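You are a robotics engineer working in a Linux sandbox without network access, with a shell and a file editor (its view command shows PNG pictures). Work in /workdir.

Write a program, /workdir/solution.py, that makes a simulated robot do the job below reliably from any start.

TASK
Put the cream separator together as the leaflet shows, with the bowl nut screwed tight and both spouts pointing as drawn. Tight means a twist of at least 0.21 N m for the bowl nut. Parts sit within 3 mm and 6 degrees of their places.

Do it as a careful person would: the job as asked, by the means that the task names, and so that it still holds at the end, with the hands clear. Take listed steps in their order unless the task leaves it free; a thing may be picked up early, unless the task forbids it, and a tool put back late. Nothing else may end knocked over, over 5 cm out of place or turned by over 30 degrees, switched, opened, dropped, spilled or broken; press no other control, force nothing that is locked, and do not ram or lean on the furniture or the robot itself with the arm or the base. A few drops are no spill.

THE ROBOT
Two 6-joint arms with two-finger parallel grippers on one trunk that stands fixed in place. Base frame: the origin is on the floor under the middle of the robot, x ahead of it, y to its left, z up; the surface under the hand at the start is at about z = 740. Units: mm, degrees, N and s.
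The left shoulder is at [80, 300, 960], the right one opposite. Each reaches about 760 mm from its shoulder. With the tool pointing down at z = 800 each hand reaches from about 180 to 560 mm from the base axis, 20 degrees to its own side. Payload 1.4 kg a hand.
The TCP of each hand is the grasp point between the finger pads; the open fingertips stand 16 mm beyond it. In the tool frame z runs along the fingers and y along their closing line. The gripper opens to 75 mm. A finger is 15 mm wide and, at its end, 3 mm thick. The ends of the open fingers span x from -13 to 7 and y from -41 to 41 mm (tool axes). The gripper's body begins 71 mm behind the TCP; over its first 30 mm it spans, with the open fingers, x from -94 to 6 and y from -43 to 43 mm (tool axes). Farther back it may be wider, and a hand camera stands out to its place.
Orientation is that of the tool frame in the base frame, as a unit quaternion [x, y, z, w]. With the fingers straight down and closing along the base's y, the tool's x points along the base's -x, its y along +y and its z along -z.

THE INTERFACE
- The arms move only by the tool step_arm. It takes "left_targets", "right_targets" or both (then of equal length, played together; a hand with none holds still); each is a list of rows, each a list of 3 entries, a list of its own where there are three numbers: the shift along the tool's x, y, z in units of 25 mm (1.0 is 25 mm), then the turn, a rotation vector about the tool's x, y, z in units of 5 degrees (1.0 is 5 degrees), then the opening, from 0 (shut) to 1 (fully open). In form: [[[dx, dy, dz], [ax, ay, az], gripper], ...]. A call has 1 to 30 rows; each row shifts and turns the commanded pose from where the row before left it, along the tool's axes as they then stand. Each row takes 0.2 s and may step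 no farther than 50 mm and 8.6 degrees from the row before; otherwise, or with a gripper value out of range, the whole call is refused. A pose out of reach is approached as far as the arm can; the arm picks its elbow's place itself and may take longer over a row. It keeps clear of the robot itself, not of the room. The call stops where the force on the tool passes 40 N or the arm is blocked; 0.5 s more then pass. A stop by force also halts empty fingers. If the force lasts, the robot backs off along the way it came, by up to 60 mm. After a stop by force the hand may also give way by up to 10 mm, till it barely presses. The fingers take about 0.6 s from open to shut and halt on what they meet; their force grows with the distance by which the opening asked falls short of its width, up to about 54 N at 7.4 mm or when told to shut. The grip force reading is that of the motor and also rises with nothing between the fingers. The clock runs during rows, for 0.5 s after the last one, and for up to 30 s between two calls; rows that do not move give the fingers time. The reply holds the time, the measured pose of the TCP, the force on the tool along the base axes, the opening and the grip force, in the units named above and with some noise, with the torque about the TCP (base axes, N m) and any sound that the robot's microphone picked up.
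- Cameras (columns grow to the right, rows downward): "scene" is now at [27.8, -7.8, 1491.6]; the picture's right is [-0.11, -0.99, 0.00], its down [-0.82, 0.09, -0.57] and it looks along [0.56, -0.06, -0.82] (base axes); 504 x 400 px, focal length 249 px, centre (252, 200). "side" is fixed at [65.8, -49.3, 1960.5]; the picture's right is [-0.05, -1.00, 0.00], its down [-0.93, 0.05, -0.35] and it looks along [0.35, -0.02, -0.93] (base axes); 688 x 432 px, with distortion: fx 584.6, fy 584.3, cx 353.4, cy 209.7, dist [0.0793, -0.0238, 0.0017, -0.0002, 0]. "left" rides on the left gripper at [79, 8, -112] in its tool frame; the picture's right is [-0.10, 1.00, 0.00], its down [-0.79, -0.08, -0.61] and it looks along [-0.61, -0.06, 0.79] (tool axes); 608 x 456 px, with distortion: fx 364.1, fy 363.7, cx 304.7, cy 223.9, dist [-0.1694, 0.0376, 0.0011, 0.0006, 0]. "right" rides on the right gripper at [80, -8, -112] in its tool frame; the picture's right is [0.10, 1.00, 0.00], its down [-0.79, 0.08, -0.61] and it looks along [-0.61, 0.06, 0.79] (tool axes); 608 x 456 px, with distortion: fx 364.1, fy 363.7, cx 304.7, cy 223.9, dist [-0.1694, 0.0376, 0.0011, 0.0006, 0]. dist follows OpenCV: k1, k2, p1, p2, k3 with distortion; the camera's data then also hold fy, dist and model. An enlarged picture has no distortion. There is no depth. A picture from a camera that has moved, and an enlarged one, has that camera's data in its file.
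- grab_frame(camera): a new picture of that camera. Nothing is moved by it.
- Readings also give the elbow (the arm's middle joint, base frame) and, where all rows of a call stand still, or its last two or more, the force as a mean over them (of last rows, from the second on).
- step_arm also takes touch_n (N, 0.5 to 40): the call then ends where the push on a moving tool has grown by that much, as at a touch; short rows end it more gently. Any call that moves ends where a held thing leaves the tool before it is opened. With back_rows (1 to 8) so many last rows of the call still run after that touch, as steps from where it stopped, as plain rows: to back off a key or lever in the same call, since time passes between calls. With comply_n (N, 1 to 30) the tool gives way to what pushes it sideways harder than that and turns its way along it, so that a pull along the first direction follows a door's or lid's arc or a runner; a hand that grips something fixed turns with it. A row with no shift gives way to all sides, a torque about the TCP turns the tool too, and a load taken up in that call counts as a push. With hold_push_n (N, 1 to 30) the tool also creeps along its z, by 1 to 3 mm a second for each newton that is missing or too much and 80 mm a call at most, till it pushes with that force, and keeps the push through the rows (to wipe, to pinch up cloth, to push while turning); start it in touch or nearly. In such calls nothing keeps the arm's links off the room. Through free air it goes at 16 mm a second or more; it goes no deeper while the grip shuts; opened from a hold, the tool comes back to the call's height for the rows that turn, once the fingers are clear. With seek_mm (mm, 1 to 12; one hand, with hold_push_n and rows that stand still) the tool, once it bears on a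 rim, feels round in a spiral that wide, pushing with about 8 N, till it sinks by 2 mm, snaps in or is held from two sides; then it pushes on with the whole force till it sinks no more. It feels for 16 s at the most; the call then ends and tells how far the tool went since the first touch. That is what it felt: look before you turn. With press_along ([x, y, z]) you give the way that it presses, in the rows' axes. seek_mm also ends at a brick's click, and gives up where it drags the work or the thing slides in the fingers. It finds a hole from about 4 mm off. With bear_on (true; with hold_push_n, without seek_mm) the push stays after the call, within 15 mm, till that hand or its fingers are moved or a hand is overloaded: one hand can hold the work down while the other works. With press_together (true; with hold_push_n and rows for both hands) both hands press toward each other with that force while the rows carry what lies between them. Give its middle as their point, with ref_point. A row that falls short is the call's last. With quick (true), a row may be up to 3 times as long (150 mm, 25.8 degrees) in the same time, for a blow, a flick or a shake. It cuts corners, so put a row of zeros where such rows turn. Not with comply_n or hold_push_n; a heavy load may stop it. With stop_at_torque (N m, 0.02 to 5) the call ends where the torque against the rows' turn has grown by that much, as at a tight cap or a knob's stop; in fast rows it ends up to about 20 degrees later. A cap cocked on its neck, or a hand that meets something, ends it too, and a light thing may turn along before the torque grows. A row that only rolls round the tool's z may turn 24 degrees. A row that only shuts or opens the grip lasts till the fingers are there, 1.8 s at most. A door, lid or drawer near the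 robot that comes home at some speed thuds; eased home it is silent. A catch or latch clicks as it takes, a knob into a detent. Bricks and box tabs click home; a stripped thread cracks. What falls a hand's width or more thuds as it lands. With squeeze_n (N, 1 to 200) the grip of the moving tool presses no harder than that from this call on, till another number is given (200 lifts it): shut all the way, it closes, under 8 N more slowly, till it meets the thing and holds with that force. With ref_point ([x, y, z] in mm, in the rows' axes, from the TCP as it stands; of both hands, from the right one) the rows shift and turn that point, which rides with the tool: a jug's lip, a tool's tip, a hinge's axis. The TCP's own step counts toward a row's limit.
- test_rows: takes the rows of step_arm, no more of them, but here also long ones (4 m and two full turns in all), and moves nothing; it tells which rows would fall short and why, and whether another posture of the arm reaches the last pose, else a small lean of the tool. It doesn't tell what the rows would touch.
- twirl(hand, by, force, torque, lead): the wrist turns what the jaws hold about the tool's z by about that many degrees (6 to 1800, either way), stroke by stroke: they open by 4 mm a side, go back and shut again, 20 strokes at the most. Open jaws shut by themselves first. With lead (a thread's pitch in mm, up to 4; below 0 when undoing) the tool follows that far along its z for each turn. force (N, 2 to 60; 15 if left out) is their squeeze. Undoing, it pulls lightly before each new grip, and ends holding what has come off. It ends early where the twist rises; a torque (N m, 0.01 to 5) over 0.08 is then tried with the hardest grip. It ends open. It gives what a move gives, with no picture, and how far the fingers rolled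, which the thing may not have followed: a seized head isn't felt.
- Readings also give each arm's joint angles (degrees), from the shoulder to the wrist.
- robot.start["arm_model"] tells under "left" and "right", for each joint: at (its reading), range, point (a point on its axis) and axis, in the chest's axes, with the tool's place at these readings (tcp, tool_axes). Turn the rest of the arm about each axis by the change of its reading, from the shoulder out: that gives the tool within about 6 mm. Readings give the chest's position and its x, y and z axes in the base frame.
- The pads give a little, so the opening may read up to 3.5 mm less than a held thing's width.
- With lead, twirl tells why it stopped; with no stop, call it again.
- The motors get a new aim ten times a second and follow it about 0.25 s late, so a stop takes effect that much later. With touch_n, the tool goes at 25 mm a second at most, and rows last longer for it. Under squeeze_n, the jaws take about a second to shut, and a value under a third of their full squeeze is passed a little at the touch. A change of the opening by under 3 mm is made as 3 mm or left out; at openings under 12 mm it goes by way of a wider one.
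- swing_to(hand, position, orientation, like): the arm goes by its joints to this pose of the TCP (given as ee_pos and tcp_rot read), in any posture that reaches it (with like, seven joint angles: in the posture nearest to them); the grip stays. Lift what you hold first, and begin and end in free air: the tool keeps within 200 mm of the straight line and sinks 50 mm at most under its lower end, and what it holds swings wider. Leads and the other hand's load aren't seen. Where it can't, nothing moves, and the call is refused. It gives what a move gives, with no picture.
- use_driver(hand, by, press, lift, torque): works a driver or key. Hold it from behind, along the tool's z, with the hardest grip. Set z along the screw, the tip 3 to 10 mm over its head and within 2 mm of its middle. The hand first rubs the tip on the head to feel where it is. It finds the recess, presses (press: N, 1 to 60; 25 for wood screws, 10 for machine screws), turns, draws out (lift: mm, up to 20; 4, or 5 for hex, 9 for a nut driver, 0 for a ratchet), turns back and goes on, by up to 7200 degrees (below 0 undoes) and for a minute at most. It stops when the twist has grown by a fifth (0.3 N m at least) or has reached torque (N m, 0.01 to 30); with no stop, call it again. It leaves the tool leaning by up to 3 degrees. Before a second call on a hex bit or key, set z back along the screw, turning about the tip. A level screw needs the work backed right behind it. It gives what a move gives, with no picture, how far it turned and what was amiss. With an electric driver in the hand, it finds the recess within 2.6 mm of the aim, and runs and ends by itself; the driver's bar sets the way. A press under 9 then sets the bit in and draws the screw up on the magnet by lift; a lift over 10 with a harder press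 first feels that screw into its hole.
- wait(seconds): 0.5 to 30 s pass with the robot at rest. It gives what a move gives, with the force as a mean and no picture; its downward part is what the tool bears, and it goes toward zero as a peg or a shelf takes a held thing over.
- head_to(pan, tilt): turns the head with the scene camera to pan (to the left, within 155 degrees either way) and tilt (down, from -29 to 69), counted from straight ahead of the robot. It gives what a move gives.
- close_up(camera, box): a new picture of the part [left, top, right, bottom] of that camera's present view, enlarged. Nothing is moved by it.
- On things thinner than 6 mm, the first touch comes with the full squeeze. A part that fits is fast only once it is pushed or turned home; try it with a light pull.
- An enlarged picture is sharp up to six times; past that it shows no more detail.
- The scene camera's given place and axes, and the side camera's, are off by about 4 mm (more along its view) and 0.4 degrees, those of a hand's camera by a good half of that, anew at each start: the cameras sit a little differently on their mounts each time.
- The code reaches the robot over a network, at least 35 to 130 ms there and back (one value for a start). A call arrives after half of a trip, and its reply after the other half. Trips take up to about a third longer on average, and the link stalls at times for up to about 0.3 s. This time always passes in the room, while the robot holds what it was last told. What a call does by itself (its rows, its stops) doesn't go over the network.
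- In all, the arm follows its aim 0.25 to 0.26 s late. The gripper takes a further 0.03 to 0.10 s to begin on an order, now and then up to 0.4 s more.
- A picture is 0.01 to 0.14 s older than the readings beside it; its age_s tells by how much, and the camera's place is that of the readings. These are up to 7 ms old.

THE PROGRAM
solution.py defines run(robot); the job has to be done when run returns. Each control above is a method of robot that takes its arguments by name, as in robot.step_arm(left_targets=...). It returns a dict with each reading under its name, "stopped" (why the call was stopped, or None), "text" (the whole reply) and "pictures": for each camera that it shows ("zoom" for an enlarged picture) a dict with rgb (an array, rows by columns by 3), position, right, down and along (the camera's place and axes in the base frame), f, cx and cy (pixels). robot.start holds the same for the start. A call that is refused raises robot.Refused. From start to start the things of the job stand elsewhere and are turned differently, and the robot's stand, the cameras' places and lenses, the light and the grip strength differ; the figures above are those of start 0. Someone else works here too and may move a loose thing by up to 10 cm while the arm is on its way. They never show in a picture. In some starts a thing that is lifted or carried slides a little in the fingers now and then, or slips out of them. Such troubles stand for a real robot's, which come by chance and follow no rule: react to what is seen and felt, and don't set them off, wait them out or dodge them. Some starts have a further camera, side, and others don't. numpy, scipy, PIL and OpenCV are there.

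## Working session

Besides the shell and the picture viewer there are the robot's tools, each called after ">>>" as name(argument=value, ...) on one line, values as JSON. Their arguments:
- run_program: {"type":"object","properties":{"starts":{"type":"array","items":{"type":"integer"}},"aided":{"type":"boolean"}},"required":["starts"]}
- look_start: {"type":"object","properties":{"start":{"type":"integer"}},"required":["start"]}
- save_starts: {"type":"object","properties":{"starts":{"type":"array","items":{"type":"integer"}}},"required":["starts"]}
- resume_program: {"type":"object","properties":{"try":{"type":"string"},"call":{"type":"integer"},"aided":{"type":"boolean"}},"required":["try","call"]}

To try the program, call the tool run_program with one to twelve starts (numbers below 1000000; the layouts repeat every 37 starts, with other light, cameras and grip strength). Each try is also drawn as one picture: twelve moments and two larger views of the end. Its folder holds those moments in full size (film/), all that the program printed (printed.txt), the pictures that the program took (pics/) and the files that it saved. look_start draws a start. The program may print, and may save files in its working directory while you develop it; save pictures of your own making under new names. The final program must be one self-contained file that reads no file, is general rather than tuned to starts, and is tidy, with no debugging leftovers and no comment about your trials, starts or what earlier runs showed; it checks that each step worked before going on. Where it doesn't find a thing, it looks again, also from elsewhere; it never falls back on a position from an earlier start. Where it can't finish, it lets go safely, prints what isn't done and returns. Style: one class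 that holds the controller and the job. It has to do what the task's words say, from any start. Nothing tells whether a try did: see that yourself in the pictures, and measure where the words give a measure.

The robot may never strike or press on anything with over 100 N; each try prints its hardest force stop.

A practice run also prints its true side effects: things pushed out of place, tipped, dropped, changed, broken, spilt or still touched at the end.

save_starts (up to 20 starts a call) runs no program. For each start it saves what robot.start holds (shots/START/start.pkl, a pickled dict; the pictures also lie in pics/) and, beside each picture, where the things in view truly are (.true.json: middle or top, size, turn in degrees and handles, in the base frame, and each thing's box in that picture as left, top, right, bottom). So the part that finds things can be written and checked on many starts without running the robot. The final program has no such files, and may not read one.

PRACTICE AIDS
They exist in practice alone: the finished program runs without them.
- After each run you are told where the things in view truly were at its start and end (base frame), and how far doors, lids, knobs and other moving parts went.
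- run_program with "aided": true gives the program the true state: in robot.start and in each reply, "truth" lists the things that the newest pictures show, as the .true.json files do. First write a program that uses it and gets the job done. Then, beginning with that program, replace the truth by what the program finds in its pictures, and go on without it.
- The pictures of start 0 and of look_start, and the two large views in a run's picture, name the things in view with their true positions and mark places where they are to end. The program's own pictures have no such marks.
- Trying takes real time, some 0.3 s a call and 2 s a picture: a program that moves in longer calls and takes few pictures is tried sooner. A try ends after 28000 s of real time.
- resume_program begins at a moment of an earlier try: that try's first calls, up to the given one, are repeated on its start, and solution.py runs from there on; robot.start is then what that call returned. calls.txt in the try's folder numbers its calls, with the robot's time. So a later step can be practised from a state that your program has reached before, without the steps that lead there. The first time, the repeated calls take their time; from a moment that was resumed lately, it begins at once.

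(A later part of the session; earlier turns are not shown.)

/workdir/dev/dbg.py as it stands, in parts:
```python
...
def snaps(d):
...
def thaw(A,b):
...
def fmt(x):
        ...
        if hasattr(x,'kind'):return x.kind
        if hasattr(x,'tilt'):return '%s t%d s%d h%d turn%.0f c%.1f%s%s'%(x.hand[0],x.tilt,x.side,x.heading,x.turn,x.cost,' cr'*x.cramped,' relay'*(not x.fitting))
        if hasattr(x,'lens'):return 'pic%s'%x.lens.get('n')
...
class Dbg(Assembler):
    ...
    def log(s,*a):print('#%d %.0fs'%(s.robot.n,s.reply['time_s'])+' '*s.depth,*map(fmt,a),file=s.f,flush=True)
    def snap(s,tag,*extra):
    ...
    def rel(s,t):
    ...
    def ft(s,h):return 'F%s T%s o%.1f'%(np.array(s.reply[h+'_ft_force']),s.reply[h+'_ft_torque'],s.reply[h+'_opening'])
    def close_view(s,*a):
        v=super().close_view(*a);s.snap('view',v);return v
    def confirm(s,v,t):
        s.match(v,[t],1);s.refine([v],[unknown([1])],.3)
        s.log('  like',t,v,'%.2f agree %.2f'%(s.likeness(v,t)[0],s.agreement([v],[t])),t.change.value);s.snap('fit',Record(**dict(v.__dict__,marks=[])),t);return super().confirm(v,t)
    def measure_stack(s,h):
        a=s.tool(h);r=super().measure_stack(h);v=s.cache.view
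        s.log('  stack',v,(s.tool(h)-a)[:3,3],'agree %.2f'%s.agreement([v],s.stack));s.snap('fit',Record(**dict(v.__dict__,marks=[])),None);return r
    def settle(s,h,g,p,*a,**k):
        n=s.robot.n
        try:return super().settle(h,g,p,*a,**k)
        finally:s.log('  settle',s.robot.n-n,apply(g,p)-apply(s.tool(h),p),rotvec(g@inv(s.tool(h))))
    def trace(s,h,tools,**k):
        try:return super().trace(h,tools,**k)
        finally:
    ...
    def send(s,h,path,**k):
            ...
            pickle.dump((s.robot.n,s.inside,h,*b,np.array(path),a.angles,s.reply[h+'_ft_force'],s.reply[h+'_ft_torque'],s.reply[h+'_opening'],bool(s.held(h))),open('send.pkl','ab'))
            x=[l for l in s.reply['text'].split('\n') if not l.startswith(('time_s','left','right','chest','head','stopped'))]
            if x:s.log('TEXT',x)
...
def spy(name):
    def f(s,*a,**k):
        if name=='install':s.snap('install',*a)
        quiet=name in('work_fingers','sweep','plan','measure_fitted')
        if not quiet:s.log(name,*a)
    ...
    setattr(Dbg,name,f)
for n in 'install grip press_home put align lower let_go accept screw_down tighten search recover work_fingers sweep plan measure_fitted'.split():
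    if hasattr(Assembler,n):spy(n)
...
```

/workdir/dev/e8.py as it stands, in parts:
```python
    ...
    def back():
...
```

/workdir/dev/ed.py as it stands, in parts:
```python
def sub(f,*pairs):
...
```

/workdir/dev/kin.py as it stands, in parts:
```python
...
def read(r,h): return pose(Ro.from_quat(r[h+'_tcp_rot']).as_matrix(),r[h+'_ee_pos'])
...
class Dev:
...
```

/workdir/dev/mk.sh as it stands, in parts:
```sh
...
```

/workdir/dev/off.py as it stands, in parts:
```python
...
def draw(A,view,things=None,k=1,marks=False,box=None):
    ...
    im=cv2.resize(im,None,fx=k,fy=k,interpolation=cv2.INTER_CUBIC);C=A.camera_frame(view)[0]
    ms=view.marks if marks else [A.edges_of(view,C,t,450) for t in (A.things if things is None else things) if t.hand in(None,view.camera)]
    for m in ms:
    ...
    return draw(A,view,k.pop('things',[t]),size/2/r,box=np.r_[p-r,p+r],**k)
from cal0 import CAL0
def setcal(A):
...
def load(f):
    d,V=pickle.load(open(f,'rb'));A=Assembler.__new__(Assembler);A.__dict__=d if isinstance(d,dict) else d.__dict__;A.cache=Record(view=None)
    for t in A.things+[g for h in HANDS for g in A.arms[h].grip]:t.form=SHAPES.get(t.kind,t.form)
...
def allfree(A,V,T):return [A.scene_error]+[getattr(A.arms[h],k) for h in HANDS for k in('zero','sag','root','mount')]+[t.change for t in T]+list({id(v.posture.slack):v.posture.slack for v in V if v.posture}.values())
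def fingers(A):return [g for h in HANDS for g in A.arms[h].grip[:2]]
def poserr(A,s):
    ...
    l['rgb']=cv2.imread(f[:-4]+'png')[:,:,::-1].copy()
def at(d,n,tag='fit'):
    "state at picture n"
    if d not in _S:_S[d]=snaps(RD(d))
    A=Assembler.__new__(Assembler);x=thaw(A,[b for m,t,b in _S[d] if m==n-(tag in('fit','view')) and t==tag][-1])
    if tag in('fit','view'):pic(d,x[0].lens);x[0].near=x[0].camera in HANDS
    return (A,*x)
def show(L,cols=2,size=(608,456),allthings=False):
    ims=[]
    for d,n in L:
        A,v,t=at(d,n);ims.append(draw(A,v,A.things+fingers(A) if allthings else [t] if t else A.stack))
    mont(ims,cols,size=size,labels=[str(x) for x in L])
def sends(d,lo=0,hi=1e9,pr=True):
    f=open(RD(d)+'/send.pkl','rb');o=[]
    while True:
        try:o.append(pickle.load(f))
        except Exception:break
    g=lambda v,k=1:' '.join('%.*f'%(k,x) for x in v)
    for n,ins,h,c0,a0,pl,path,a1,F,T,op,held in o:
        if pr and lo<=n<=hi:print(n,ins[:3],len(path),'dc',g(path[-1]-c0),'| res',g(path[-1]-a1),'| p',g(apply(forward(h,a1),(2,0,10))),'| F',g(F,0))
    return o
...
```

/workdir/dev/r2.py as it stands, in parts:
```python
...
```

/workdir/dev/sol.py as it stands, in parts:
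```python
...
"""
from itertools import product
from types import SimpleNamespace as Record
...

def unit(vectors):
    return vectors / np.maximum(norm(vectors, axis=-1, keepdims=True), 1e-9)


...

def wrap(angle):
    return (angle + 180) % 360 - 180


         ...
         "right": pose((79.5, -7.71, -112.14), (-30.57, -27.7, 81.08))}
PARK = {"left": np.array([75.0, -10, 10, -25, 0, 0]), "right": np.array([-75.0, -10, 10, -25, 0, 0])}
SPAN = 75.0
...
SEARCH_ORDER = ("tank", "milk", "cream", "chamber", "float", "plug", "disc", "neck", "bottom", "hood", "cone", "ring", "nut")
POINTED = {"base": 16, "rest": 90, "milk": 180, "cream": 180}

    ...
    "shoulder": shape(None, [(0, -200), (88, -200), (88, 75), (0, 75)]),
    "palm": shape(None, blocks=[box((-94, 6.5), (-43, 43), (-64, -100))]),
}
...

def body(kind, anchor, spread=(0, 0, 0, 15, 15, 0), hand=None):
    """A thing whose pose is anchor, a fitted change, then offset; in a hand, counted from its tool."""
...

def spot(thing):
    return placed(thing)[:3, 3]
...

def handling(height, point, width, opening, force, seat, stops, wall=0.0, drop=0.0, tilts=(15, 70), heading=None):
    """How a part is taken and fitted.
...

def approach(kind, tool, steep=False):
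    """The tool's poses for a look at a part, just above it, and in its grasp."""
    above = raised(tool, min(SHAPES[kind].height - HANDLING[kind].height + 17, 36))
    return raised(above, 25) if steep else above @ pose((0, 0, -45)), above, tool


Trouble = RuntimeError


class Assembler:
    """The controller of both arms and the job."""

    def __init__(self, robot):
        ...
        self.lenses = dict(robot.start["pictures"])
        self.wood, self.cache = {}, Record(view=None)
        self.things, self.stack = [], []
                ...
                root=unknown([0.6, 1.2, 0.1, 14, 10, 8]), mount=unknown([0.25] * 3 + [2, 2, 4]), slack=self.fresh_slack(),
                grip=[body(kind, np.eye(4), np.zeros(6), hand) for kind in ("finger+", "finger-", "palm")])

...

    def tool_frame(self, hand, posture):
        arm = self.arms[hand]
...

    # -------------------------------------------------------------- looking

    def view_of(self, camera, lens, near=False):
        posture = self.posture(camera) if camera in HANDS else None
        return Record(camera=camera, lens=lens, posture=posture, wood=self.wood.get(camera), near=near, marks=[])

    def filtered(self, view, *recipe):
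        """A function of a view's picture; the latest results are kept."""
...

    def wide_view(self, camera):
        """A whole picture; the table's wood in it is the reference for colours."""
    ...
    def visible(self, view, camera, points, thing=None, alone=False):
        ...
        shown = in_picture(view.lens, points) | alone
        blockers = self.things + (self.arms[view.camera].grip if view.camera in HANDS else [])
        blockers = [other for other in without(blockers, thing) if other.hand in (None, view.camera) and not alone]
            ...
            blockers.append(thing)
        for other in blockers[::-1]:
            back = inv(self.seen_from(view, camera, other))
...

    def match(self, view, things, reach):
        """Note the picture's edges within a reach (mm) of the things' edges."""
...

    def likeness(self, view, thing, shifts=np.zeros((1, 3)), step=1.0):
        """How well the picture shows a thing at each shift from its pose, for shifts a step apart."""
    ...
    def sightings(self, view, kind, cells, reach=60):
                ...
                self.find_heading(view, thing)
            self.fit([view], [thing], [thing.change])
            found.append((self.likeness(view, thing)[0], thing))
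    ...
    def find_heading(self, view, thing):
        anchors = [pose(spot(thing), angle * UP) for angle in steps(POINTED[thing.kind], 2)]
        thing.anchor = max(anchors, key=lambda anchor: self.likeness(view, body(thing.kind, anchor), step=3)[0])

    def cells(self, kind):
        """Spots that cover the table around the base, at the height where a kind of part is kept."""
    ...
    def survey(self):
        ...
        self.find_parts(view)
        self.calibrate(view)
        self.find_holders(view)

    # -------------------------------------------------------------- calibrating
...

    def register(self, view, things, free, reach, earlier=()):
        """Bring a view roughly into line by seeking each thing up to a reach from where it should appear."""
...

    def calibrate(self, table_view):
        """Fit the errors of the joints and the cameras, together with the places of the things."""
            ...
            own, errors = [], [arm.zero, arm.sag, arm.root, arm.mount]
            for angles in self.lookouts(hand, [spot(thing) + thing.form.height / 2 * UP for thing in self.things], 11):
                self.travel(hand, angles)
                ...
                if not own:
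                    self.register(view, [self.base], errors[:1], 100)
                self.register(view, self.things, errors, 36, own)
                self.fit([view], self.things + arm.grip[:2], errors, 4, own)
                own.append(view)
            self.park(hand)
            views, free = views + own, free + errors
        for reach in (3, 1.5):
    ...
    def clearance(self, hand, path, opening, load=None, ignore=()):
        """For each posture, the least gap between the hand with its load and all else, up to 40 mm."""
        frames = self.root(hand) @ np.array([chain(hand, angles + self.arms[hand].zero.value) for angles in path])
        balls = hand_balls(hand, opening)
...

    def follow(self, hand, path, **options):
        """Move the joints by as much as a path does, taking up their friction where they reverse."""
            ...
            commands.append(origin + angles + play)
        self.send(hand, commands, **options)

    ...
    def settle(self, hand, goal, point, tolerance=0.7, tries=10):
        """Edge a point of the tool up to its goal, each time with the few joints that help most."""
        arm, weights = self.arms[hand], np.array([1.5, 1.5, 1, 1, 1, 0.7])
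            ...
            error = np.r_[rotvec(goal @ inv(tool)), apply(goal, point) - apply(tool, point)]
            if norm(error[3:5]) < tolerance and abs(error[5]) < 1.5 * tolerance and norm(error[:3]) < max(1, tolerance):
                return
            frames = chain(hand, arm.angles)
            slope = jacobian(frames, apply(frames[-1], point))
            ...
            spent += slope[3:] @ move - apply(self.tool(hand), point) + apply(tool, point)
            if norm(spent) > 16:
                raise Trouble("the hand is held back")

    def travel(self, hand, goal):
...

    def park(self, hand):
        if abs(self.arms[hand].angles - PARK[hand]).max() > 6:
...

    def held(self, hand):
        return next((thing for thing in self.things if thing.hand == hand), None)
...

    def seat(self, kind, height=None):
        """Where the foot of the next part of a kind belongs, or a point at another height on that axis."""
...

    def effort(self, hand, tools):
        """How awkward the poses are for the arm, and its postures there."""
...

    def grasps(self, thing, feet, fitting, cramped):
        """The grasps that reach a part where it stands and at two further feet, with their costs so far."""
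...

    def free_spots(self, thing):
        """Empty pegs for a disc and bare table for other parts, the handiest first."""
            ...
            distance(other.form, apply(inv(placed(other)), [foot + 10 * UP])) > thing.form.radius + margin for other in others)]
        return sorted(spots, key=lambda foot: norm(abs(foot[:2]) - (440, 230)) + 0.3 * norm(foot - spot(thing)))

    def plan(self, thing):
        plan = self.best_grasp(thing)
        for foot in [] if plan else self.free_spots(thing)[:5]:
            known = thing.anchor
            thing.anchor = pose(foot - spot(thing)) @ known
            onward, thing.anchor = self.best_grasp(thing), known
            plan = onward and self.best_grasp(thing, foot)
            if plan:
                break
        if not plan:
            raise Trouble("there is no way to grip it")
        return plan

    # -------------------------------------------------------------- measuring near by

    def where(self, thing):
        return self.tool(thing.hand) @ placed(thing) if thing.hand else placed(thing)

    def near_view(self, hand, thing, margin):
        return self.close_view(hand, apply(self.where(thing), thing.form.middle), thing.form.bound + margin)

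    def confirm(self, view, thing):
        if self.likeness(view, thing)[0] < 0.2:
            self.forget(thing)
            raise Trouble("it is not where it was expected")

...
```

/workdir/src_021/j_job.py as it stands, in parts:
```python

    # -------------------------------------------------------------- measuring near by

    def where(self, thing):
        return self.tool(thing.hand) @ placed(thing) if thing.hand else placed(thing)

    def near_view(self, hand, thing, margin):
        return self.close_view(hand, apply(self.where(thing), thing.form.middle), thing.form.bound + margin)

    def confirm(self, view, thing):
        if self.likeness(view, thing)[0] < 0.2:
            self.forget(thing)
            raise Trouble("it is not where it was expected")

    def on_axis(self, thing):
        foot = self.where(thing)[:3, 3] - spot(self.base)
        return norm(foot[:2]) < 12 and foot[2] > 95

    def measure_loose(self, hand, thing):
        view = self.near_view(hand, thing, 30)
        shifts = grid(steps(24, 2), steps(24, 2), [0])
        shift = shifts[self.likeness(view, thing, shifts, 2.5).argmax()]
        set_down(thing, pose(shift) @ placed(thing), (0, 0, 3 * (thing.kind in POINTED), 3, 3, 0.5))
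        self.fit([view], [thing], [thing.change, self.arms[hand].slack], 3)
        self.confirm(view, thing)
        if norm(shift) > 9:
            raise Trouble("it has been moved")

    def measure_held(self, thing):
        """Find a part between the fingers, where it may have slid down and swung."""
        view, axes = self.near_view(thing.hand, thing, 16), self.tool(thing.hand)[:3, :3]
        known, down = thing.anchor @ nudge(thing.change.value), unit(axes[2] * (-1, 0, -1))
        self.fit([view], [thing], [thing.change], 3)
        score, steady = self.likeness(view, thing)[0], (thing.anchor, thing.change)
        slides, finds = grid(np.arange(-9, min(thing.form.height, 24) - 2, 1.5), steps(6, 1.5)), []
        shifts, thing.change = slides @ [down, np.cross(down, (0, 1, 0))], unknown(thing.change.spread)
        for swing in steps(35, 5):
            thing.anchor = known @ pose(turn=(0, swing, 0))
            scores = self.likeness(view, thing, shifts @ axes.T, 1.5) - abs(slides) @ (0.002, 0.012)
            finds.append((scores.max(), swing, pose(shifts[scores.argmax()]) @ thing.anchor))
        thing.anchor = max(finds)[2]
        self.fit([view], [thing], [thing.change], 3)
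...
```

```bash
cd /workdir/dev; cat > t.py <<'E'
from ed import sub
sub('a_geo',
'PARK = {"left": np.array([75.0, -10, 10, -25, 0, 0]), "right": np.array([-75.0, -10, 10, -25, 0, 0])}',
'# A parked hand is out of the head\'s view of the table, and its camera faces the base.\nPARK = {"left": np.array([36.0, 5, -13, -10, -56, -81]), "right": np.array([-36.0, 5, -13, -10, 56, 81])}',
'''def wrap(angle):''',
'''def unturned(matrix):
    """The pose with the same origin and z axis, but no turn about that axis."""
    return pose(matrix[:3, 3], unit(np.array([1e-8 - matrix[1, 2], matrix[0, 2], 0])) * lean(matrix))


def yaw(matrix):
    return bearing(unturned(matrix)[:3, :3].T @ matrix[:3, 0])


def wrap(angle):''',
'''def unit(vectors):''',
'''def straight(start, end, step):
    """Poses at most a step apart from one pose to another."""
    count = int(max(norm((end - start)[:3, 3]) / step, norm(rotvec(end @ inv(start))) / 5)) + 1
    return [blend(start, end, share) for share in np.linspace(0, 1, count + 1)]


def unit(vectors):''')
sub('b_shapes','blocks=[box((-94, 6.5), (-43, 43), (-64, -100))]','blocks=[box((-94, 6.5), (-43, 43), (-64, -200))]')
sub('c_pics',('def body(','def spot('),'''def locate(thing, place, spread=(0,) * 6, pivot=None):
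    """Take a thing to have a pose, within a spread of turns about a pivot and of shifts."""
    thing.pivot = pose(place[:3, 3] if pivot is None else pivot)
    thing.change, thing.offset = unknown(spread), inv(thing.pivot) @ place
    return thing


def body(kind, place, spread=(0,) * 6, hand=None):
    """A thing of a kind; in a hand, its pose counts from the tool."""
    return locate(Record(kind=kind, form=SHAPES[kind], hand=hand), place, spread)


def placed(thing):
    return thing.pivot @ nudge(thing.change.value) @ thing.offset


''')
sub('d_parts',('def handling(','def approach('),'''def handling(height, point, width, opening, force, seat, caught, stops,
             wall=0.0, drop=0.0, tilts=(15, 70), twist=0, play=0.0, heading=None):
    """How a part is taken and fitted.

    It is gripped at a height over its foot, with a point of the tool, across its axis or on
    a wall at that radius. Its foot pauses at the stops, stays on the stack once it is caught,
    and is let go a drop above its seat; these heights count from the table. Fitting may take
    a twist and leaves some play. A heading counts from the base's.
    """
    return Record(**locals())


HANDLING = {
    "bottom": handling(34, (1, 0, 8), 14, 42, 200, 105.7, 115, [126], twist=65),
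    "ring": handling(2, (2, 0, 12), 4, 15, 10, 110.5, 124, [192, 130], wall=29.6, drop=9, tilts=(10, 45)),
    "cone": handling(20, (0, 0, 8), 21, 45, 25, 122.8, 140, [188]),
    "disc": handling(1, (2, 0, 10), 52, 66, 10, 123.8, 157, [188, 160], drop=3, tilts=(5, 45)),
    "neck": handling(17.5, (2, 0, 10), 27, 45, 15, 144.8, 157, [188, 160], tilts=(5, 55)),
    "hood": handling(53.5, (2, 0, 9), 35, 55, 30, 114.8, 128, [190, 138]),
    "nut": handling(7.5, (3, 0, 11), 32, 48, 14, 185, 186.2, [194, 192], tilts=(5, 45), twist=70),
    "milk": handling(53.5, (0, 0, 10), 4, 17, 200, 105, 110, [192, 119], wall=54.3, play=0.7, heading=90),
    "cream": handling(27, (0, 0, 8), 4, 18, 200, 157, 162, [192, 171], wall=54.3, play=0.9, heading=-90),
    "chamber": handling(33, (-1, 0, 7), 4, 20, 200, 184, 189, [198], wall=54.3, play=1.1),
    "float": handling(20.5, (2, 0, 10), 14, 34, 20, 193.8, 200, [232, 210], tilts=(5, 55), play=1.5),
    "tank": handling(71, (-3, 0, 3), 4, 22, 200, 220, 225, [260, 234], wall=86.7, play=1.3),
    "plug": handling(81, (1, 0, 8), 18, 38, 25, 229, 244.5, [260, 255], drop=11, play=1.3),
}
PITCH = 2.0
NUT_TRAVEL = 11.3
TIGHT = 0.38
# Shifting a part in a figure of eight, unlike in a circle, leaves the one below it unturned.
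WIGGLE = [rot(angle * UP)[:, 0] for angle in (60, 0, -60, 120, 180, 240)]


def grasp(kind, place, heading, tilt, side=0):
    """The tool's pose for gripping a part; heading and tilt count as if the part stood upright."""
    way = HANDLING[kind]
    return unturned(place) @ slanted(way.height * UP, heading, tilt) @ pose((0, side * way.wall, 0) - np.array(way.point))


''',
'''above @ pose((0, 0, -45)), above, tool
''','''above @ pose((0, 0, -45)), above, tool


def delivery(kind, tool, foot, fitting):
    """The tool's poses for bringing a part to a foot, working it there and drawing back."""
    way = HANDLING[kind]
    twisted = [swung(tool, foot, -way.twist)] if fitting and way.twist else []
    return [raised(tool, TABLE + way.stops[0] + 10 - foot[2] if fitting else 40), *twisted, *approach(kind, tool)]
''')
sub('e_see',
'grip=[body(kind, np.eye(4), np.zeros(6), hand) for kind','grip=[body(kind, np.eye(4), hand=hand) for kind',
('    def tool_frame(','    # -------------------------------------------------------------- looking'),
'''    def true_chain(self, hand, angles, load):
        """The true frames of the joints and the tool at given readings."""
        arm = self.arms[hand]
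        return self.root(hand) @ chain(hand, angles + arm.zero.value + (FLEX + arm.sag.value) * load)

    def tool_frame(self, hand, posture):
        arm, frames = self.arms[hand], self.true_chain(hand, posture.angles + posture.slack.value, posture.load)
        twists = joint_twists(frames)
        return frames[-1], [(arm.zero, twists), (arm.sag, twists * posture.load), (posture.slack, twists),
                            (arm.root, local_twists(pose(SHOULDER[hand])))]

    def camera_frame(self, view):
        if view.camera == "scene":
            left, _, right = np.linalg.svd(np.c_[view.lens["right"], view.lens["down"], view.lens["along"]])
            camera = pose(view.lens["position"], left @ right) @ nudge(self.scene_error.value)
            return camera, [(self.scene_error, local_twists(camera))]
        tool, terms = self.tool_frame(view.camera, view.postures[view.camera])
        mount = self.arms[view.camera].mount
        camera = tool @ MOUNT[view.camera] @ nudge(mount.value)
        return camera, terms + [(mount, local_twists(camera))]

    def thing_frame(self, view, thing):
        if not thing.hand:
            return placed(thing), []
        tool, terms = self.tool_frame(thing.hand, view.postures[thing.hand])
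        slide = FINGERS.get(thing.kind, 0) * view.postures[thing.hand].opening
        return tool @ pose((0, slide, 0)) @ placed(thing), terms

    def seen_from(self, view, camera, thing):
        """A thing's pose in the frame of a camera."""
        return inv(camera) @ self.thing_frame(view, thing)[0]

    def tool(self, hand):
        return self.tool_frame(hand, self.posture(hand))[0]

    def where(self, thing):
        return self.tool(thing.hand) @ placed(thing) if thing.hand else placed(thing)

    def believe(self, thing, place):
        """Take a thing to have a pose, as surely as its last one; a held thing turns about the finger pads."""
        if thing.hand:
            locate(thing, inv(self.tool(thing.hand)) @ place, thing.change.spread, HANDLING[thing.kind].point)
        else:
            locate(thing, place, thing.change.spread)

''',
'''        posture = self.posture(camera) if camera in HANDS else None
        return Record(camera=camera, lens=lens, posture=posture,''','''        postures = {hand: self.posture(hand) for hand in HANDS}
        return Record(camera=camera, lens=lens, postures=postures,''',
('        blockers = self.things + (self','        for other in blockers'),
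'''        blockers = [] if alone else without(self.things + self.arms["left"].grip + self.arms["right"].grip, thing)
        if thing is not None and thing.kind not in FINGERS:
            blockers.append(thing)
''',
('    def match(','    def likeness('),
'''    def match(self, view, things, reach, shift=(0, 0, 0)):
        """Note the picture's edges within a reach (mm) of the edges of the things, or of the things shifted."""
        camera = inv(pose(shift)) @ self.camera_frame(view)[0]
        things = [thing for thing in things if thing.kind not in FINGERS or thing.hand == view.camera]
        marks = [mark for mark in (self.edges_of(view, camera, thing, 450) for thing in things) if mark]
        for mark in marks:
            mark.pixels, mark.normals = across(view.lens, self.seen_from(view, camera, mark.thing), mark.points, mark.tangents)
            span = int(max(2, reach * mark.scale))
            mark.offsets, mark.strengths = find_edges(self.filtered(view, tones), mark.pixels, mark.normals, span)
        return marks

    def refine(self, views, free, width):
        """One robust least-squares step of the free unknowns; edges count within about a width (mm)."""
        ends = np.cumsum([len(block.value) for block in free])
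        columns = {id(block): slice(end - len(block.value), end) for block, end in zip(free, ends)}
        matrix = np.diag(np.concatenate([block.spread**-2.0 for block in free]))
        pull = -matrix @ np.concatenate([block.value for block in free])

        def spanned(terms):
            twists = np.zeros((6, ends[-1]))
            for block, part in terms:
                if id(block) in columns:
                    twists[:, columns[id(block)]] = part
            return twists

        for view in views:
            camera, camera_terms = self.camera_frame(view)
            for mark in view.marks:
                place, terms = self.thing_frame(view, mark.thing)
                twists = spanned(terms + [(mark.thing.change, local_twists(place @ inv(mark.thing.offset)))]) - spanned(camera_terms)
                points = apply(inv(camera) @ place, mark.points)
                moved = ((project(view.lens, points + 0.01 * np.eye(4, 3)[:, None]) - mark.pixels) * mark.normals).sum(2)
                slope = (moved[:3] - moved[3]).T @ camera[:3, :3].T / 0.01
                misses, sigma = mark.offsets - moved[3, :, None], max(0.5, width * mark.scale)
                trust = mark.strengths / (mark.strengths + 0.12) / (1 + (misses / sigma) ** 2) ** 2
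                weight = trust.max(1) / (0.5**2 + (0.1 * mark.scale) ** 2) * min(1, 40 / len(points))
                rows = np.c_[np.cross(apply(camera, points), slope), slope]
                growth = slope @ (camera[:3, :3] @ points.mean(0)) * EDGE_BIAS / mark.thing.form.bound
                weighted = rows * weight[:, None]
                weighted -= np.outer(weight * growth, growth @ weighted) / (1 + weight @ growth**2)
                matrix += twists.T @ (rows.T @ weighted @ twists)
                pull += misses[np.arange(len(points)), trust.argmax(1)] @ weighted @ twists
        change = np.linalg.solve(matrix, pull)
        for block in free:
            block.value = block.value + change[columns[id(block)]]

    def fit(self, views, things, free=None, reach=3.0, earlier=()):
        """Fit unknowns to the things' edges in the views; unless given, the things' poses and the arms' slack."""
        if free is None:
            free = [thing.change for thing in things] + [view.postures[view.camera].slack for view in views if view.camera in HANDS]
        for span, widths in ((reach, reach * np.array([0.7, 0.5, 0.35, 0.25])), (2, (1, 0.7, 0.5, 0.4, 0.3, 0.3))):
            for view in views:
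                view.marks = self.match(view, things, span)
            for width in widths:
                self.refine([*views, *earlier], free, width)

''',
('    def filtered(','    def wide_view('),
'''    def filtered(self, view, function, *arguments):
        """A function of a view's picture; the latest results are kept."""
        key = (id(view), function, arguments)
        self.cache[key] = self.cache.pop(key, None) or (view, function(view.lens["rgb"], *arguments))
        if len(self.cache) > 12:
            del self.cache[next(iter(self.cache))]
        return self.cache[key][1]

''',
'self.wood, self.cache = {}, Record(view=None)','self.wood, self.cache = {}, {}')
sub('b_shapes','POINTED = {','FINGERS = {"finger+": 0.5, "finger-": -0.5}\nPOINTED = {')
sub('f_find',
'self.fit([view], [thing], [thing.change])','self.fit([view], [thing], [thing.change], 4)',
('        anchors = [pose(','    def cells'),'''        places = [pose(spot(thing), angle * UP) for angle in steps(POINTED[thing.kind], 2)]
        self.believe(thing, max(places, key=lambda place: self.likeness(view, body(thing.kind, place), step=3)[0]))

''',
'''        self.calibrate(view)
''','''        self.calibrate(view)
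        locate(self.base, placed(self.base))
''',
('    def register(','    def calibrate('),
'''    def register(self, view, groups, free, reach, earlier=()):
        """Bring a view roughly into line by seeking each group of things up to a reach from where it should appear."""
        camera, step = self.camera_frame(view)[0], min(3, reach / 9)
        shifts = grid(steps(reach, step), steps(reach, step), [0]) @ camera[:3, :3].T
        view.marks = []
        for group in groups:
            group = [thing for thing in group if reach > 40 or self.edges_of(view, camera, thing, 40)]
            scores = sum((self.likeness(view, thing, shifts, 1.3 * step) for thing in group), np.zeros(len(shifts)))
            if scores.max() > 0.1:
                view.marks += self.match(view, group, step, shifts[scores.argmax()])
        for width in np.geomspace(reach, 0.7 * step, 8):
            self.refine([view, *earlier], free, width)

''',
'''for thing in self.things], 11):''','''for thing in self.things], 11) + [PARK[hand]]:''',
'self.register(view, [self.base], errors[:1], 100)','self.register(view, [[self.base]], errors[:1], 100)',
'self.register(view, self.things, errors, 36, own)','self.register(view, [[thing] for thing in self.things], errors, 36, own)',
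'''                own.append(view)
            self.park(hand)
''','''                own.append(view)
''')
sub('g_move',
'frames = self.root(hand) @ np.array([chain(hand, angles + self.arms[hand].zero.value) for angles in path])',
'frames = np.array([self.true_chain(hand, angles, gravity(chain(hand, angles))) for angles in path])',
('    def trace(','    def settle('),'''    def trace(self, hand, tools):
        path = [self.solve(hand, tool) for tool in tools]
        if any(angles is None for angles in path):
            raise Trouble("a pose is out of reach")
        self.follow(hand, path)

    def line(self, hand, goal, step=8.0):
        """Move the tool straight to a pose."""
        self.trace(hand, straight(self.tool(hand), goal, step))

    def carry(self, thing, places):
        """Move a held part through poses, the first of them its present one."""
        self.trace(thing.hand, [place @ inv(placed(thing)) for place in places])

''',
'def follow(self, hand, path, **options):','def follow(self, hand, path):','self.send(hand, commands, **options)','self.send(hand, commands)',
'''each time with the few joints that help most."""''','''each time with the few joints that help most. Returns what is left."""''',
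'''norm(error[:3]) < max(1, tolerance):
                return
''','''norm(error[:3]) < max(1, tolerance):
                break
''',
'''            if norm(spent) > 16:
                raise Trouble("the hand is held back")
''','''            if norm(spent) > 10:
                break
        return apply(goal, point) - apply(self.tool(hand), point)
''',
('    def park(','    def held('),'''    def parked(self, hand):
        return abs(self.arms[hand].angles - PARK[hand]).max() < 6

    def park(self, hand):
        if not self.parked(hand):
            self.arms[hand].opening = SPAN
            self.travel(hand, PARK[hand])

''')
sub('h_plan',('    def seat(','    def effort('),'''    def seat(self, kind):
        """Where the foot of the next part of a kind belongs: on the axis, drawn toward that of the topmost cup."""
        below = sum(thing.kind == kind for thing in self.stack)
        cup_offset = spot([thing for thing in self.stack if thing.form.radius > 50][-1]) - spot(self.base)
        return spot(self.base) + cup_offset * (0.7, 0.7, 0) + (HANDLING[kind].seat + 3 * below) * UP

    def amiss(self, thing):
        """The turn that would point a spout as drawn."""
        heading = HANDLING[thing.kind].heading
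        return 0 if heading is None else wrap(yaw(placed(self.base)) + heading - yaw(self.where(thing)))

    def goal(self, kind, plan, height=None):
        """The pose in which a plan leaves a part, or the same at another height over the table."""
        foot = self.seat(kind) + HANDLING[kind].drop * UP if plan.spot is None else plan.spot
        return pose(np.r_[foot[:2], TABLE + height] if height else foot, plan.yaw * UP)

''',
('    def grasps(','    def free_spots('),'''    def grasps(self, thing, foot, fitting, cramped):
        """The grasps that reach a part where it is and upright at another foot, with their costs so far."""
        kind, way, place = thing.kind, HANDLING[thing.kind], placed(thing)
        aimed, turn, facing = fitting and way.heading is not None, fitting * self.amiss(thing), yaw(place)
        tilts = range(way.tilts[0] if fitting else -15, way.tilts[1] + 1, 5)
        for hand, tilt, side in product(HANDS, tilts, (1, -1) if way.wall else (0,)):
            takes, puts = [], []
            for heading in range(-180, 180, 5 if cramped else 10):
                low = grasp(kind, pose(foot), heading + turn, tilt, side)
                puts.append((heading, *self.effort(hand, delivery(kind, low, foot, fitting))))
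                takes.append((heading, *self.effort(hand, approach(kind, grasp(kind, place, heading, tilt, side), cramped))))
            for take, put in product(*([entry for entry in entries if entry[1] < np.inf] for entries in (takes, puts))):
                amiss = aimed and abs(wrap(put[0] - take[0]))
                stale = sum((old.hand, old.side) == (hand, side) and abs(old.heading - take[0]) < 25 for old in self.tried)
                yield Record(cost=take[1] + put[1] + ((tilt - 20) / 20) ** 2 + 5 * (amiss > 0) + amiss / 30 + 1.5 * stale,
                             hand=hand, tilt=tilt, side=side, heading=take[0], yaw=facing + turn + put[0] - take[0],
                             spot=None if fitting else foot, cramped=cramped, paths=(take[2], put[2]))

    def best_grasp(self, thing, free_spot=None):
        """The best way to take a part to its seat, or else to a free spot where it can be gripped anew."""
        fitting = free_spot is None
        foot = self.seat(thing.kind) + HANDLING[thing.kind].drop * UP if fitting else free_spot
        for cramped in (False, True):
            best, tight = Record(cost=np.inf), {}
            for option in sorted(self.grasps(thing, foot, fitting, cramped), key=lambda option: option.cost):
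                if option.cost > best.cost - 0.5:
                    break
                for path, least in zip(option.paths, (-2 if cramped else 2, -4 if fitting else 2)):
                    if id(path) not in tight:
                        tight[id(path)] = self.crowding(path, option.hand, thing, least)
                    option.cost += tight[id(path)]
                best = min(best, option, key=lambda option: option.cost)
            if best.cost < np.inf:
                return best
        return None

''',
'''0.3 * norm(foot - spot(thing)))''','''0.3 * norm(foot - self.where(thing)[:3, 3]))''',
('    def plan(',None),'''    def plan(self, thing):
        plan, known = self.best_grasp(thing), placed(thing)
        for foot in [] if plan else self.free_spots(thing)[:5]:
            self.believe(thing, pose(foot, yaw(known) * UP))
            onward = self.best_grasp(thing)
            self.believe(thing, known)
            plan = onward and self.best_grasp(thing, foot)
            if plan:
                break
        if not plan:
            raise Trouble("there is no way to grip it")
        return plan

    def revise(self, thing, plan):
        """Keep a plan within reach of a part that has shifted in the fingers: turn it otherwise, or set it aside."""
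        hand, kind = thing.hand, thing.kind
        spots = [plan.spot] + ([] if self.on_axis(thing) else self.free_spots(thing)[:8])
        for free_spot, turn in product(spots, sorted(steps(180, 10), key=abs)):
            option = Record(spot=free_spot, yaw=plan.yaw + turn)
            place = self.goal(kind, option)
            path = [self.solve(hand, tool) for tool in delivery(kind, place @ inv(placed(thing)), place[:3, 3], free_spot is None)]
            if all(angles is not None for angles in path) and self.clearance(hand, path, HANDLING[kind].opening).min() > -9:
                vars(plan).update(vars(option))
                return
''')
open('/workdir/src/j_job.py','w').write('''
    # -------------------------------------------------------------- measuring near by

    def on_axis(self, thing):
        foot = self.where(thing)[:3, 3] - spot(self.base)
        return norm(foot[:2]) < 15 and foot[2] > 95

    def near_view(self, hand, thing, margin):
        return self.close_view(hand, apply(self.where(thing), thing.form.middle), thing.form.bound + margin)

    def seek(self, views, thing, places, shifts, step):
        """Take a thing to have the pose, with one of the shifts, in which the views show it best."""
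        finds = []
        for place in places:
            self.believe(thing, place)
            scores = sum(self.likeness(view, thing, shifts, step) for view in views) - 0.003 * norm(shifts, axis=1)
            finds.append((scores.max(), len(finds), pose(shifts[scores.argmax()]) @ place))
        self.believe(thing, max(finds)[2])

    def track(self, views, thing, places, shifts, step=1.5, landmarks=()):
        """Fit a thing as it is believed to lie, unless it shows clearly better in another pose. Forget it if it is gone."""
        def fitted():
            self.fit(views, [thing, *landmarks])
            return [self.likeness(view, thing)[0] for view in views]

        scores, steady = fitted(), dict(vars(thing))
        self.seek(views, thing, places, shifts, step)
        if sum(fitted()) < 1.15 * sum(scores) + 0.03:
            vars(thing).update(steady)
        self.confirm(views, thing, fitted())

    def confirm(self, views, thing, scores):
        if max(scores) < 0.2:
            self.forget(thing)
            raise Trouble("it is not where it was expected")

    def measure_loose(self, hand, thing):
        known = placed(thing)
        locate(thing, known, (0, 0, 3 * (thing.kind in POINTED), 1.5, 1.5, 0.5))
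        self.track([self.near_view(hand, thing, 30)], thing, [known], grid(steps(24, 2), steps(24, 2), [0]), 2.5)
        if norm(spot(thing) - known[:3, 3]) > 9:
            raise Trouble("it has been moved")

    def measure_held(self, thing, views, landmarks=()):
        """Find a part between the fingers, where it may have slid down and swung."""
        tool, known = self.tool(thing.hand), self.where(thing)
        pads, closing = apply(tool, HANDLING[thing.kind].point), tool[:3, 1]
        level = unit(np.cross(closing, UP))
        shifts = grid(np.arange(-9, min(thing.form.height, 24) - 2, 1.5), steps(6, 1.5)) @ [np.cross(closing, level), level]
        places = [pose(pads, swing * closing) @ pose(-pads) @ known for swing in steps(35, 5)]
        self.track(views, thing, places, shifts, landmarks=landmarks)

    def look_at_stack(self, thing):
        """Pictures of the stack and a part from both hands, and the landmarks that correct each arm's pose in them."""
        low, high = TABLE + 90, max(self.where(part)[2, 3] + part.form.height for part in self.stack + [thing]) + 12
        landmarks = [part for part in self.stack if part.kind not in ("ring", "disc") or part is self.stack[-1]]
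        views = [self.close_view(hand, np.r_[spot(self.base)[:2], (low + high) / 2], max(72, (high - low) / 2 + 10, 1.3 * thing.form.bound))
                 for hand in HANDS]
        for view in views:
            self.register(view, [landmarks], [self.arms[view.camera].slack], 16 if self.parked(view.camera) else 8)
        self.fit(views, landmarks, reach=2)
        return views, landmarks

    def measure_fitted(self, thing):
        """Find a part along the stack's axis. Returns its offset from its seat."""
        seat, turn = self.seat(thing.kind), yaw(placed(thing)) * UP
        locate(thing, pose(np.r_[seat[:2], spot(thing)[2]], turn), (2, 2, 4 * (thing.kind in POINTED), 1, 1, 3))
        views, landmarks = self.look_at_stack(thing)
        heights = np.arange(-10 * (thing.kind == "nut"), TABLE + HANDLING[thing.kind].stops[0] - seat[2], 10)
        self.track(views, thing, [pose(seat + height * UP, turn) for height in heights],
                   grid(steps(3, 1.5), steps(3, 1.5), range(-5, 5)), landmarks=landmarks)
        return spot(thing) - seat

    # -------------------------------------------------------------- handling

    def caught(self, thing):
        """Whether a part is so far down on the stack that it stays there if it is let go."""
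        return self.on_axis(thing) and self.where(thing)[2, 3] < TABLE + HANDLING[thing.kind].caught

    def started(self, thing):
        """Whether the nut is on its thread or the plug in its socket, where they are not to be pulled."""
        return thing.kind in ("nut", "plug") and self.caught(thing) and lean(self.where(thing)) < 7

    def close_in(self, hand, poses, point):
        """Bring a point of the open fingers from above a part to its grasp."""
        for goal, step, tolerance in zip(poses[1:], (10, 6), (1.3, 0.8)):
            self.line(hand, goal, step)
            error = self.settle(hand, goal, point, tolerance, 6)
            if norm(error[:2]) > 4 or abs(error[2]) > 6:
                raise Trouble("the hand is held back")

    def grip(self, thing, plan):
        hand, way = plan.hand, HANDLING[thing.kind]

        def poses():
            return approach(thing.kind, grasp(thing.kind, placed(thing), plan.heading, plan.tilt, plan.side), plan.cramped)

        self.park(OTHER[hand])
        self.arms[hand].opening = way.opening
        self.travel(hand, self.solve(hand, poses()[0]))
        if self.on_axis(thing):
            self.measure_fitted(thing)
        else:
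            self.measure_loose(hand, thing)
        self.tried.append(plan)
        self.close_in(hand, poses(), way.point)
        if not max(0.4, way.width - 5) < self.work_fingers(hand, 0, way.force) < way.width + 4:
            raise Trouble("the fingers missed it")
        hold = inv(self.tool(hand)) @ placed(thing)
        hold[1, 3] -= apply(hold, way.height * UP)[1] + plan.side * way.wall
        locate(thing, hold, (1.5, 4, 1.5, 2, 1, 2), way.point).hand = hand
        if not self.started(thing):
            self.line(hand, raised(self.tool(hand), 28), 5)
            self.measure_held(thing, [self.near_view(hand, thing, 16)])

    def bring(self, thing, place):
        """Move a held part straight to a pose and let it come to rest there."""
        way = straight(self.where(thing), place, 5)
        if len(way) > 2:
            self.carry(thing, way)
        self.settle(thing.hand, place @ inv(placed(thing)), apply(placed(thing), 5 * UP), 0.8, 6)

    def align(self, thing, plan, height):
        """Bring a held part to a height over its seat, looking again until it is there."""
        if abs(self.where(thing)[2, 3] - TABLE - height) > 18 or self.where(thing)[2, 3] < TABLE + height - 3:
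            self.line(thing.hand, raised(self.tool(thing.hand), TABLE + height - self.where(thing)[2, 3]), 6)
        for _ in range(3):
            self.measure_held(thing, *self.look_at_stack(thing))
            self.revise(thing, plan)
            seen, place = self.where(thing), self.goal(thing.kind, plan, height)
            self.bring(thing, place)
            if lean(seen) < 4 and norm((place - seen)[:2, 3]) < 8:
                return

    def lower(self, thing, place):
        """Lower a held part in short steps until it is home, turning or shifting it gently where it hangs."""
        arm, leeway = self.arms[thing.hand], 3 if HANDLING[thing.kind].drop else 0.8
        unloaded, lag, hangs = arm.command - arm.angles - arm.play, 0, 0
        for count in range(40):
            start, wiggle = self.where(thing), 0
            gap = (start - place)[2, 3]
            if gap < leeway or hangs > (8 if thing.kind == "bottom" else 2):
                break
            step = min(gap + 1.5, np.clip(2 * count - 3, 3, 9))
            if lag > 5:
                step, hangs = 0.5, hangs + 1
                if thing.kind == "bottom" and gap > 4.5:
                    place = swung(place, place[:3, 3], -8)
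                else:
                    wiggle = min(hangs, 3) * (1.3 if thing.form.radius > 50 else 0.8)
            goal = raised(blend(start, raised(place, gap), 0.7), -step)
            self.carry(thing, [start, *(pose(wiggle * side) @ goal for side in WIGGLE if wiggle), blend(start, goal, 0.5), goal])
            lag = max(0, lag + step - (start - self.where(thing))[2, 3])
        self.send(thing.hand, [arm.angles + unloaded + 0.5 * arm.play])
        return gap < leeway + 0.4

    def press_home(self, thing, force):
        """Push a held part straight down, commanding each soft joint as far ahead as its share of the load takes."""
        hand, arm = thing.hand, self.arms[thing.hand]
        self.work_fingers(hand, 0)
        frames = self.true_chain(hand, arm.angles, self.posture(hand).load)
        slope, travel = jacobian(frames, apply(frames[-1], spot(thing))), self.seat(thing.kind)[2] - self.where(thing)[2, 3]
        home = arm.command + np.linalg.solve(slope, (0, 0, 0, 0, 0, travel))
        ahead = -force * np.degrees(slope[5]) / 1000 / STIFFNESS
        for share in (0.3, 0.55, 0.8, 1, 0.5, 0):
            self.send(hand, np.linspace(arm.command, home + share * ahead, 6)[1:])

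    def withdraw(self, hand, kind):
        for goal in approach(kind, self.tool(hand))[1::-1]:
            if self.solve(hand, goal) is not None:
                self.line(hand, goal, 9)

    def let_go(self, thing):
        """Open the fingers and draw the hand back to where it sees the part."""
        hand = thing.hand
        locate(thing, self.where(thing)).hand = None
        self.work_fingers(hand, HANDLING[thing.kind].opening)
        self.withdraw(hand, thing.kind)

    def set_aside(self, thing, plan):
        """Stand a held part on a free spot."""
        hand, place = thing.hand, self.goal(thing.kind, plan)
        self.travel(hand, self.solve(hand, raised(place, 40) @ inv(placed(thing))))
        self.measure_held(thing, [self.near_view(hand, thing, 16)])
        self.bring(thing, raised(place, 18))
        self.lower(thing, place)
        self.let_go(thing)
        locate(thing, place)

    def put_on(self, thing, plan):
        """Take a held part to its seat and leave it there."""
        hand, kind, stops = thing.hand, thing.kind, HANDLING[thing.kind].stops
        if not self.on_axis(thing):
            self.travel(hand, self.solve(hand, self.goal(kind, plan, stops[0] + 10) @ inv(placed(thing))))
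        if len(stops) > 1 and self.where(thing)[2, 3] > TABLE + stops[0] - 8:
            self.align(thing, plan, stops[0])
        for _ in range(3):
            if self.started(thing):
                break
            self.align(thing, plan, stops[-1])
            if self.lower(thing, self.goal(kind, plan)):
                break
        if not self.caught(thing):
            raise Trouble("it does not go on")
        if kind == "nut":
            self.sweep(hand, self.sweep_range(hand, plan.tilt)[-2], PITCH / 360)
        if kind == "plug":
            self.press_home(thing, min(20 + 4 * len(self.tried), 34))
        self.let_go(thing)

    def accept(self, thing):
        """Count a part as fitted if it is seen in its place; the nut is first screwed down."""
        offset, way = self.measure_fitted(thing), HANDLING[thing.kind]
        rim = offset[2] + min(thing.form.radius, 52) * np.radians(lean(placed(thing)))
        if thing.kind == "nut" and self.started(thing):
            self.screw_down(thing)
        elif norm(offset[:2]) < 2.5 and offset[2] > -2 and rim < 2.8 and abs(self.amiss(thing)) < 3:
            spread = (0, 0, 3 * (thing.kind in POINTED), way.play, way.play, 0)
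            locate(thing, pose(self.seat(thing.kind), yaw(placed(thing)) * UP), spread)
        else:
            return False
        self.stack.append(thing)
        return True

    # -------------------------------------------------------------- the nut

    def nut_grasp(self, heading, tilt, depth=0.0):
        return grasp("nut", pose(self.seat("nut") - depth * UP), heading, tilt)

    def sweep_range(self, hand, tilt):
        """The headings, first to last, through which a hand can turn the nut without a break."""
        middle, runs = bearing(spot(self.base) - SHOULDER[hand]), [[]]
        for heading in middle - steps(100, 5):
            feasible = self.effort(hand, [self.nut_grasp(heading, tilt, depth) for depth in (13, -5)])[0] < np.inf
            runs = runs[:-1] + [runs[-1] + [heading]] if feasible else runs + [[]]
        return max(runs, key=len)

    def sweep(self, hand, end, sink=0.0):
        """Swing the hand about the stack's axis to a heading, sinking by so much for each degree."""
        start = self.tool(hand)
        angle = wrap(end - self.arms[hand].angles[0]) - wrap(bearing(start[:, 1]) - 90 - self.arms[hand].angles[0])
        turns = np.linspace(0, angle, int(abs(angle) / 7) + 2)
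        self.trace(hand, [raised(swung(start, spot(self.base), turn), -sink * abs(turn)) for turn in turns])
        return self.reply[hand + "_ft_torque"][2]

    def screw_down(self, nut):
        """Run the nut down its thread stroke by stroke, and tighten it."""
        way = HANDLING["nut"]
        hand, tilt = max(product(HANDS, range(15, 46, 5)), key=lambda pair: len(self.sweep_range(*pair)) - pair[1] / 6)
        headings, twist = self.sweep_range(hand, tilt)[1:-1], 0
        entry = min(headings, key=lambda heading: self.effort(hand, approach("nut", self.nut_grasp(heading, tilt))[1:])[0])
        poses = approach("nut", grasp("nut", pose(spot(nut)), entry, tilt))
        self.park(OTHER[hand])
        self.arms[hand].opening = way.opening
        self.travel(hand, lifted(hand, self.solve(hand, poses[1]), poses[1][2, 3] + 35, 3))
        self.look_at_stack(nut)
        self.close_in(hand, poses, way.point)
        for _ in range(40):
            self.sweep(hand, headings[0])
            depth = -self.measure_fitted(nut)[2]
            self.settle(hand, self.nut_grasp(headings[0], tilt, depth), way.point, 1.1, 5)
            if depth < NUT_TRAVEL - 1.6 and twist < 0.16:
                self.work_fingers(hand, 0, way.force)
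                twist, tight = self.sweep(hand, headings[-1], PITCH / 360), False
            else:
                twist, tight = 0, self.tighten(hand, headings)
            self.work_fingers(hand, way.opening)
            if tight:
                self.sweep(hand, entry)
                self.withdraw(hand, "nut")
                if depth < NUT_TRAVEL - 3:
                    raise Trouble("it binds above its seat")
                locate(nut, pose(self.seat("nut") - NUT_TRAVEL * UP))
                return
        raise Trouble("it does not come tight")

    def tighten(self, hand, headings):
        """Turn the nut in small steps with the firmest grip. Returns whether it came to resist enough."""
        arm = self.arms[hand]
        self.work_fingers(hand, 0)
        unloaded, twists = arm.command - arm.angles, [0]
        for heading in headings[1:]:
            twists.append(self.sweep(hand, heading, PITCH / 360))
            if min(twists[-2:]) >= TIGHT:
                break
        self.send(hand, [arm.angles + unloaded])
        return min(twists[-2:]) >= TIGHT

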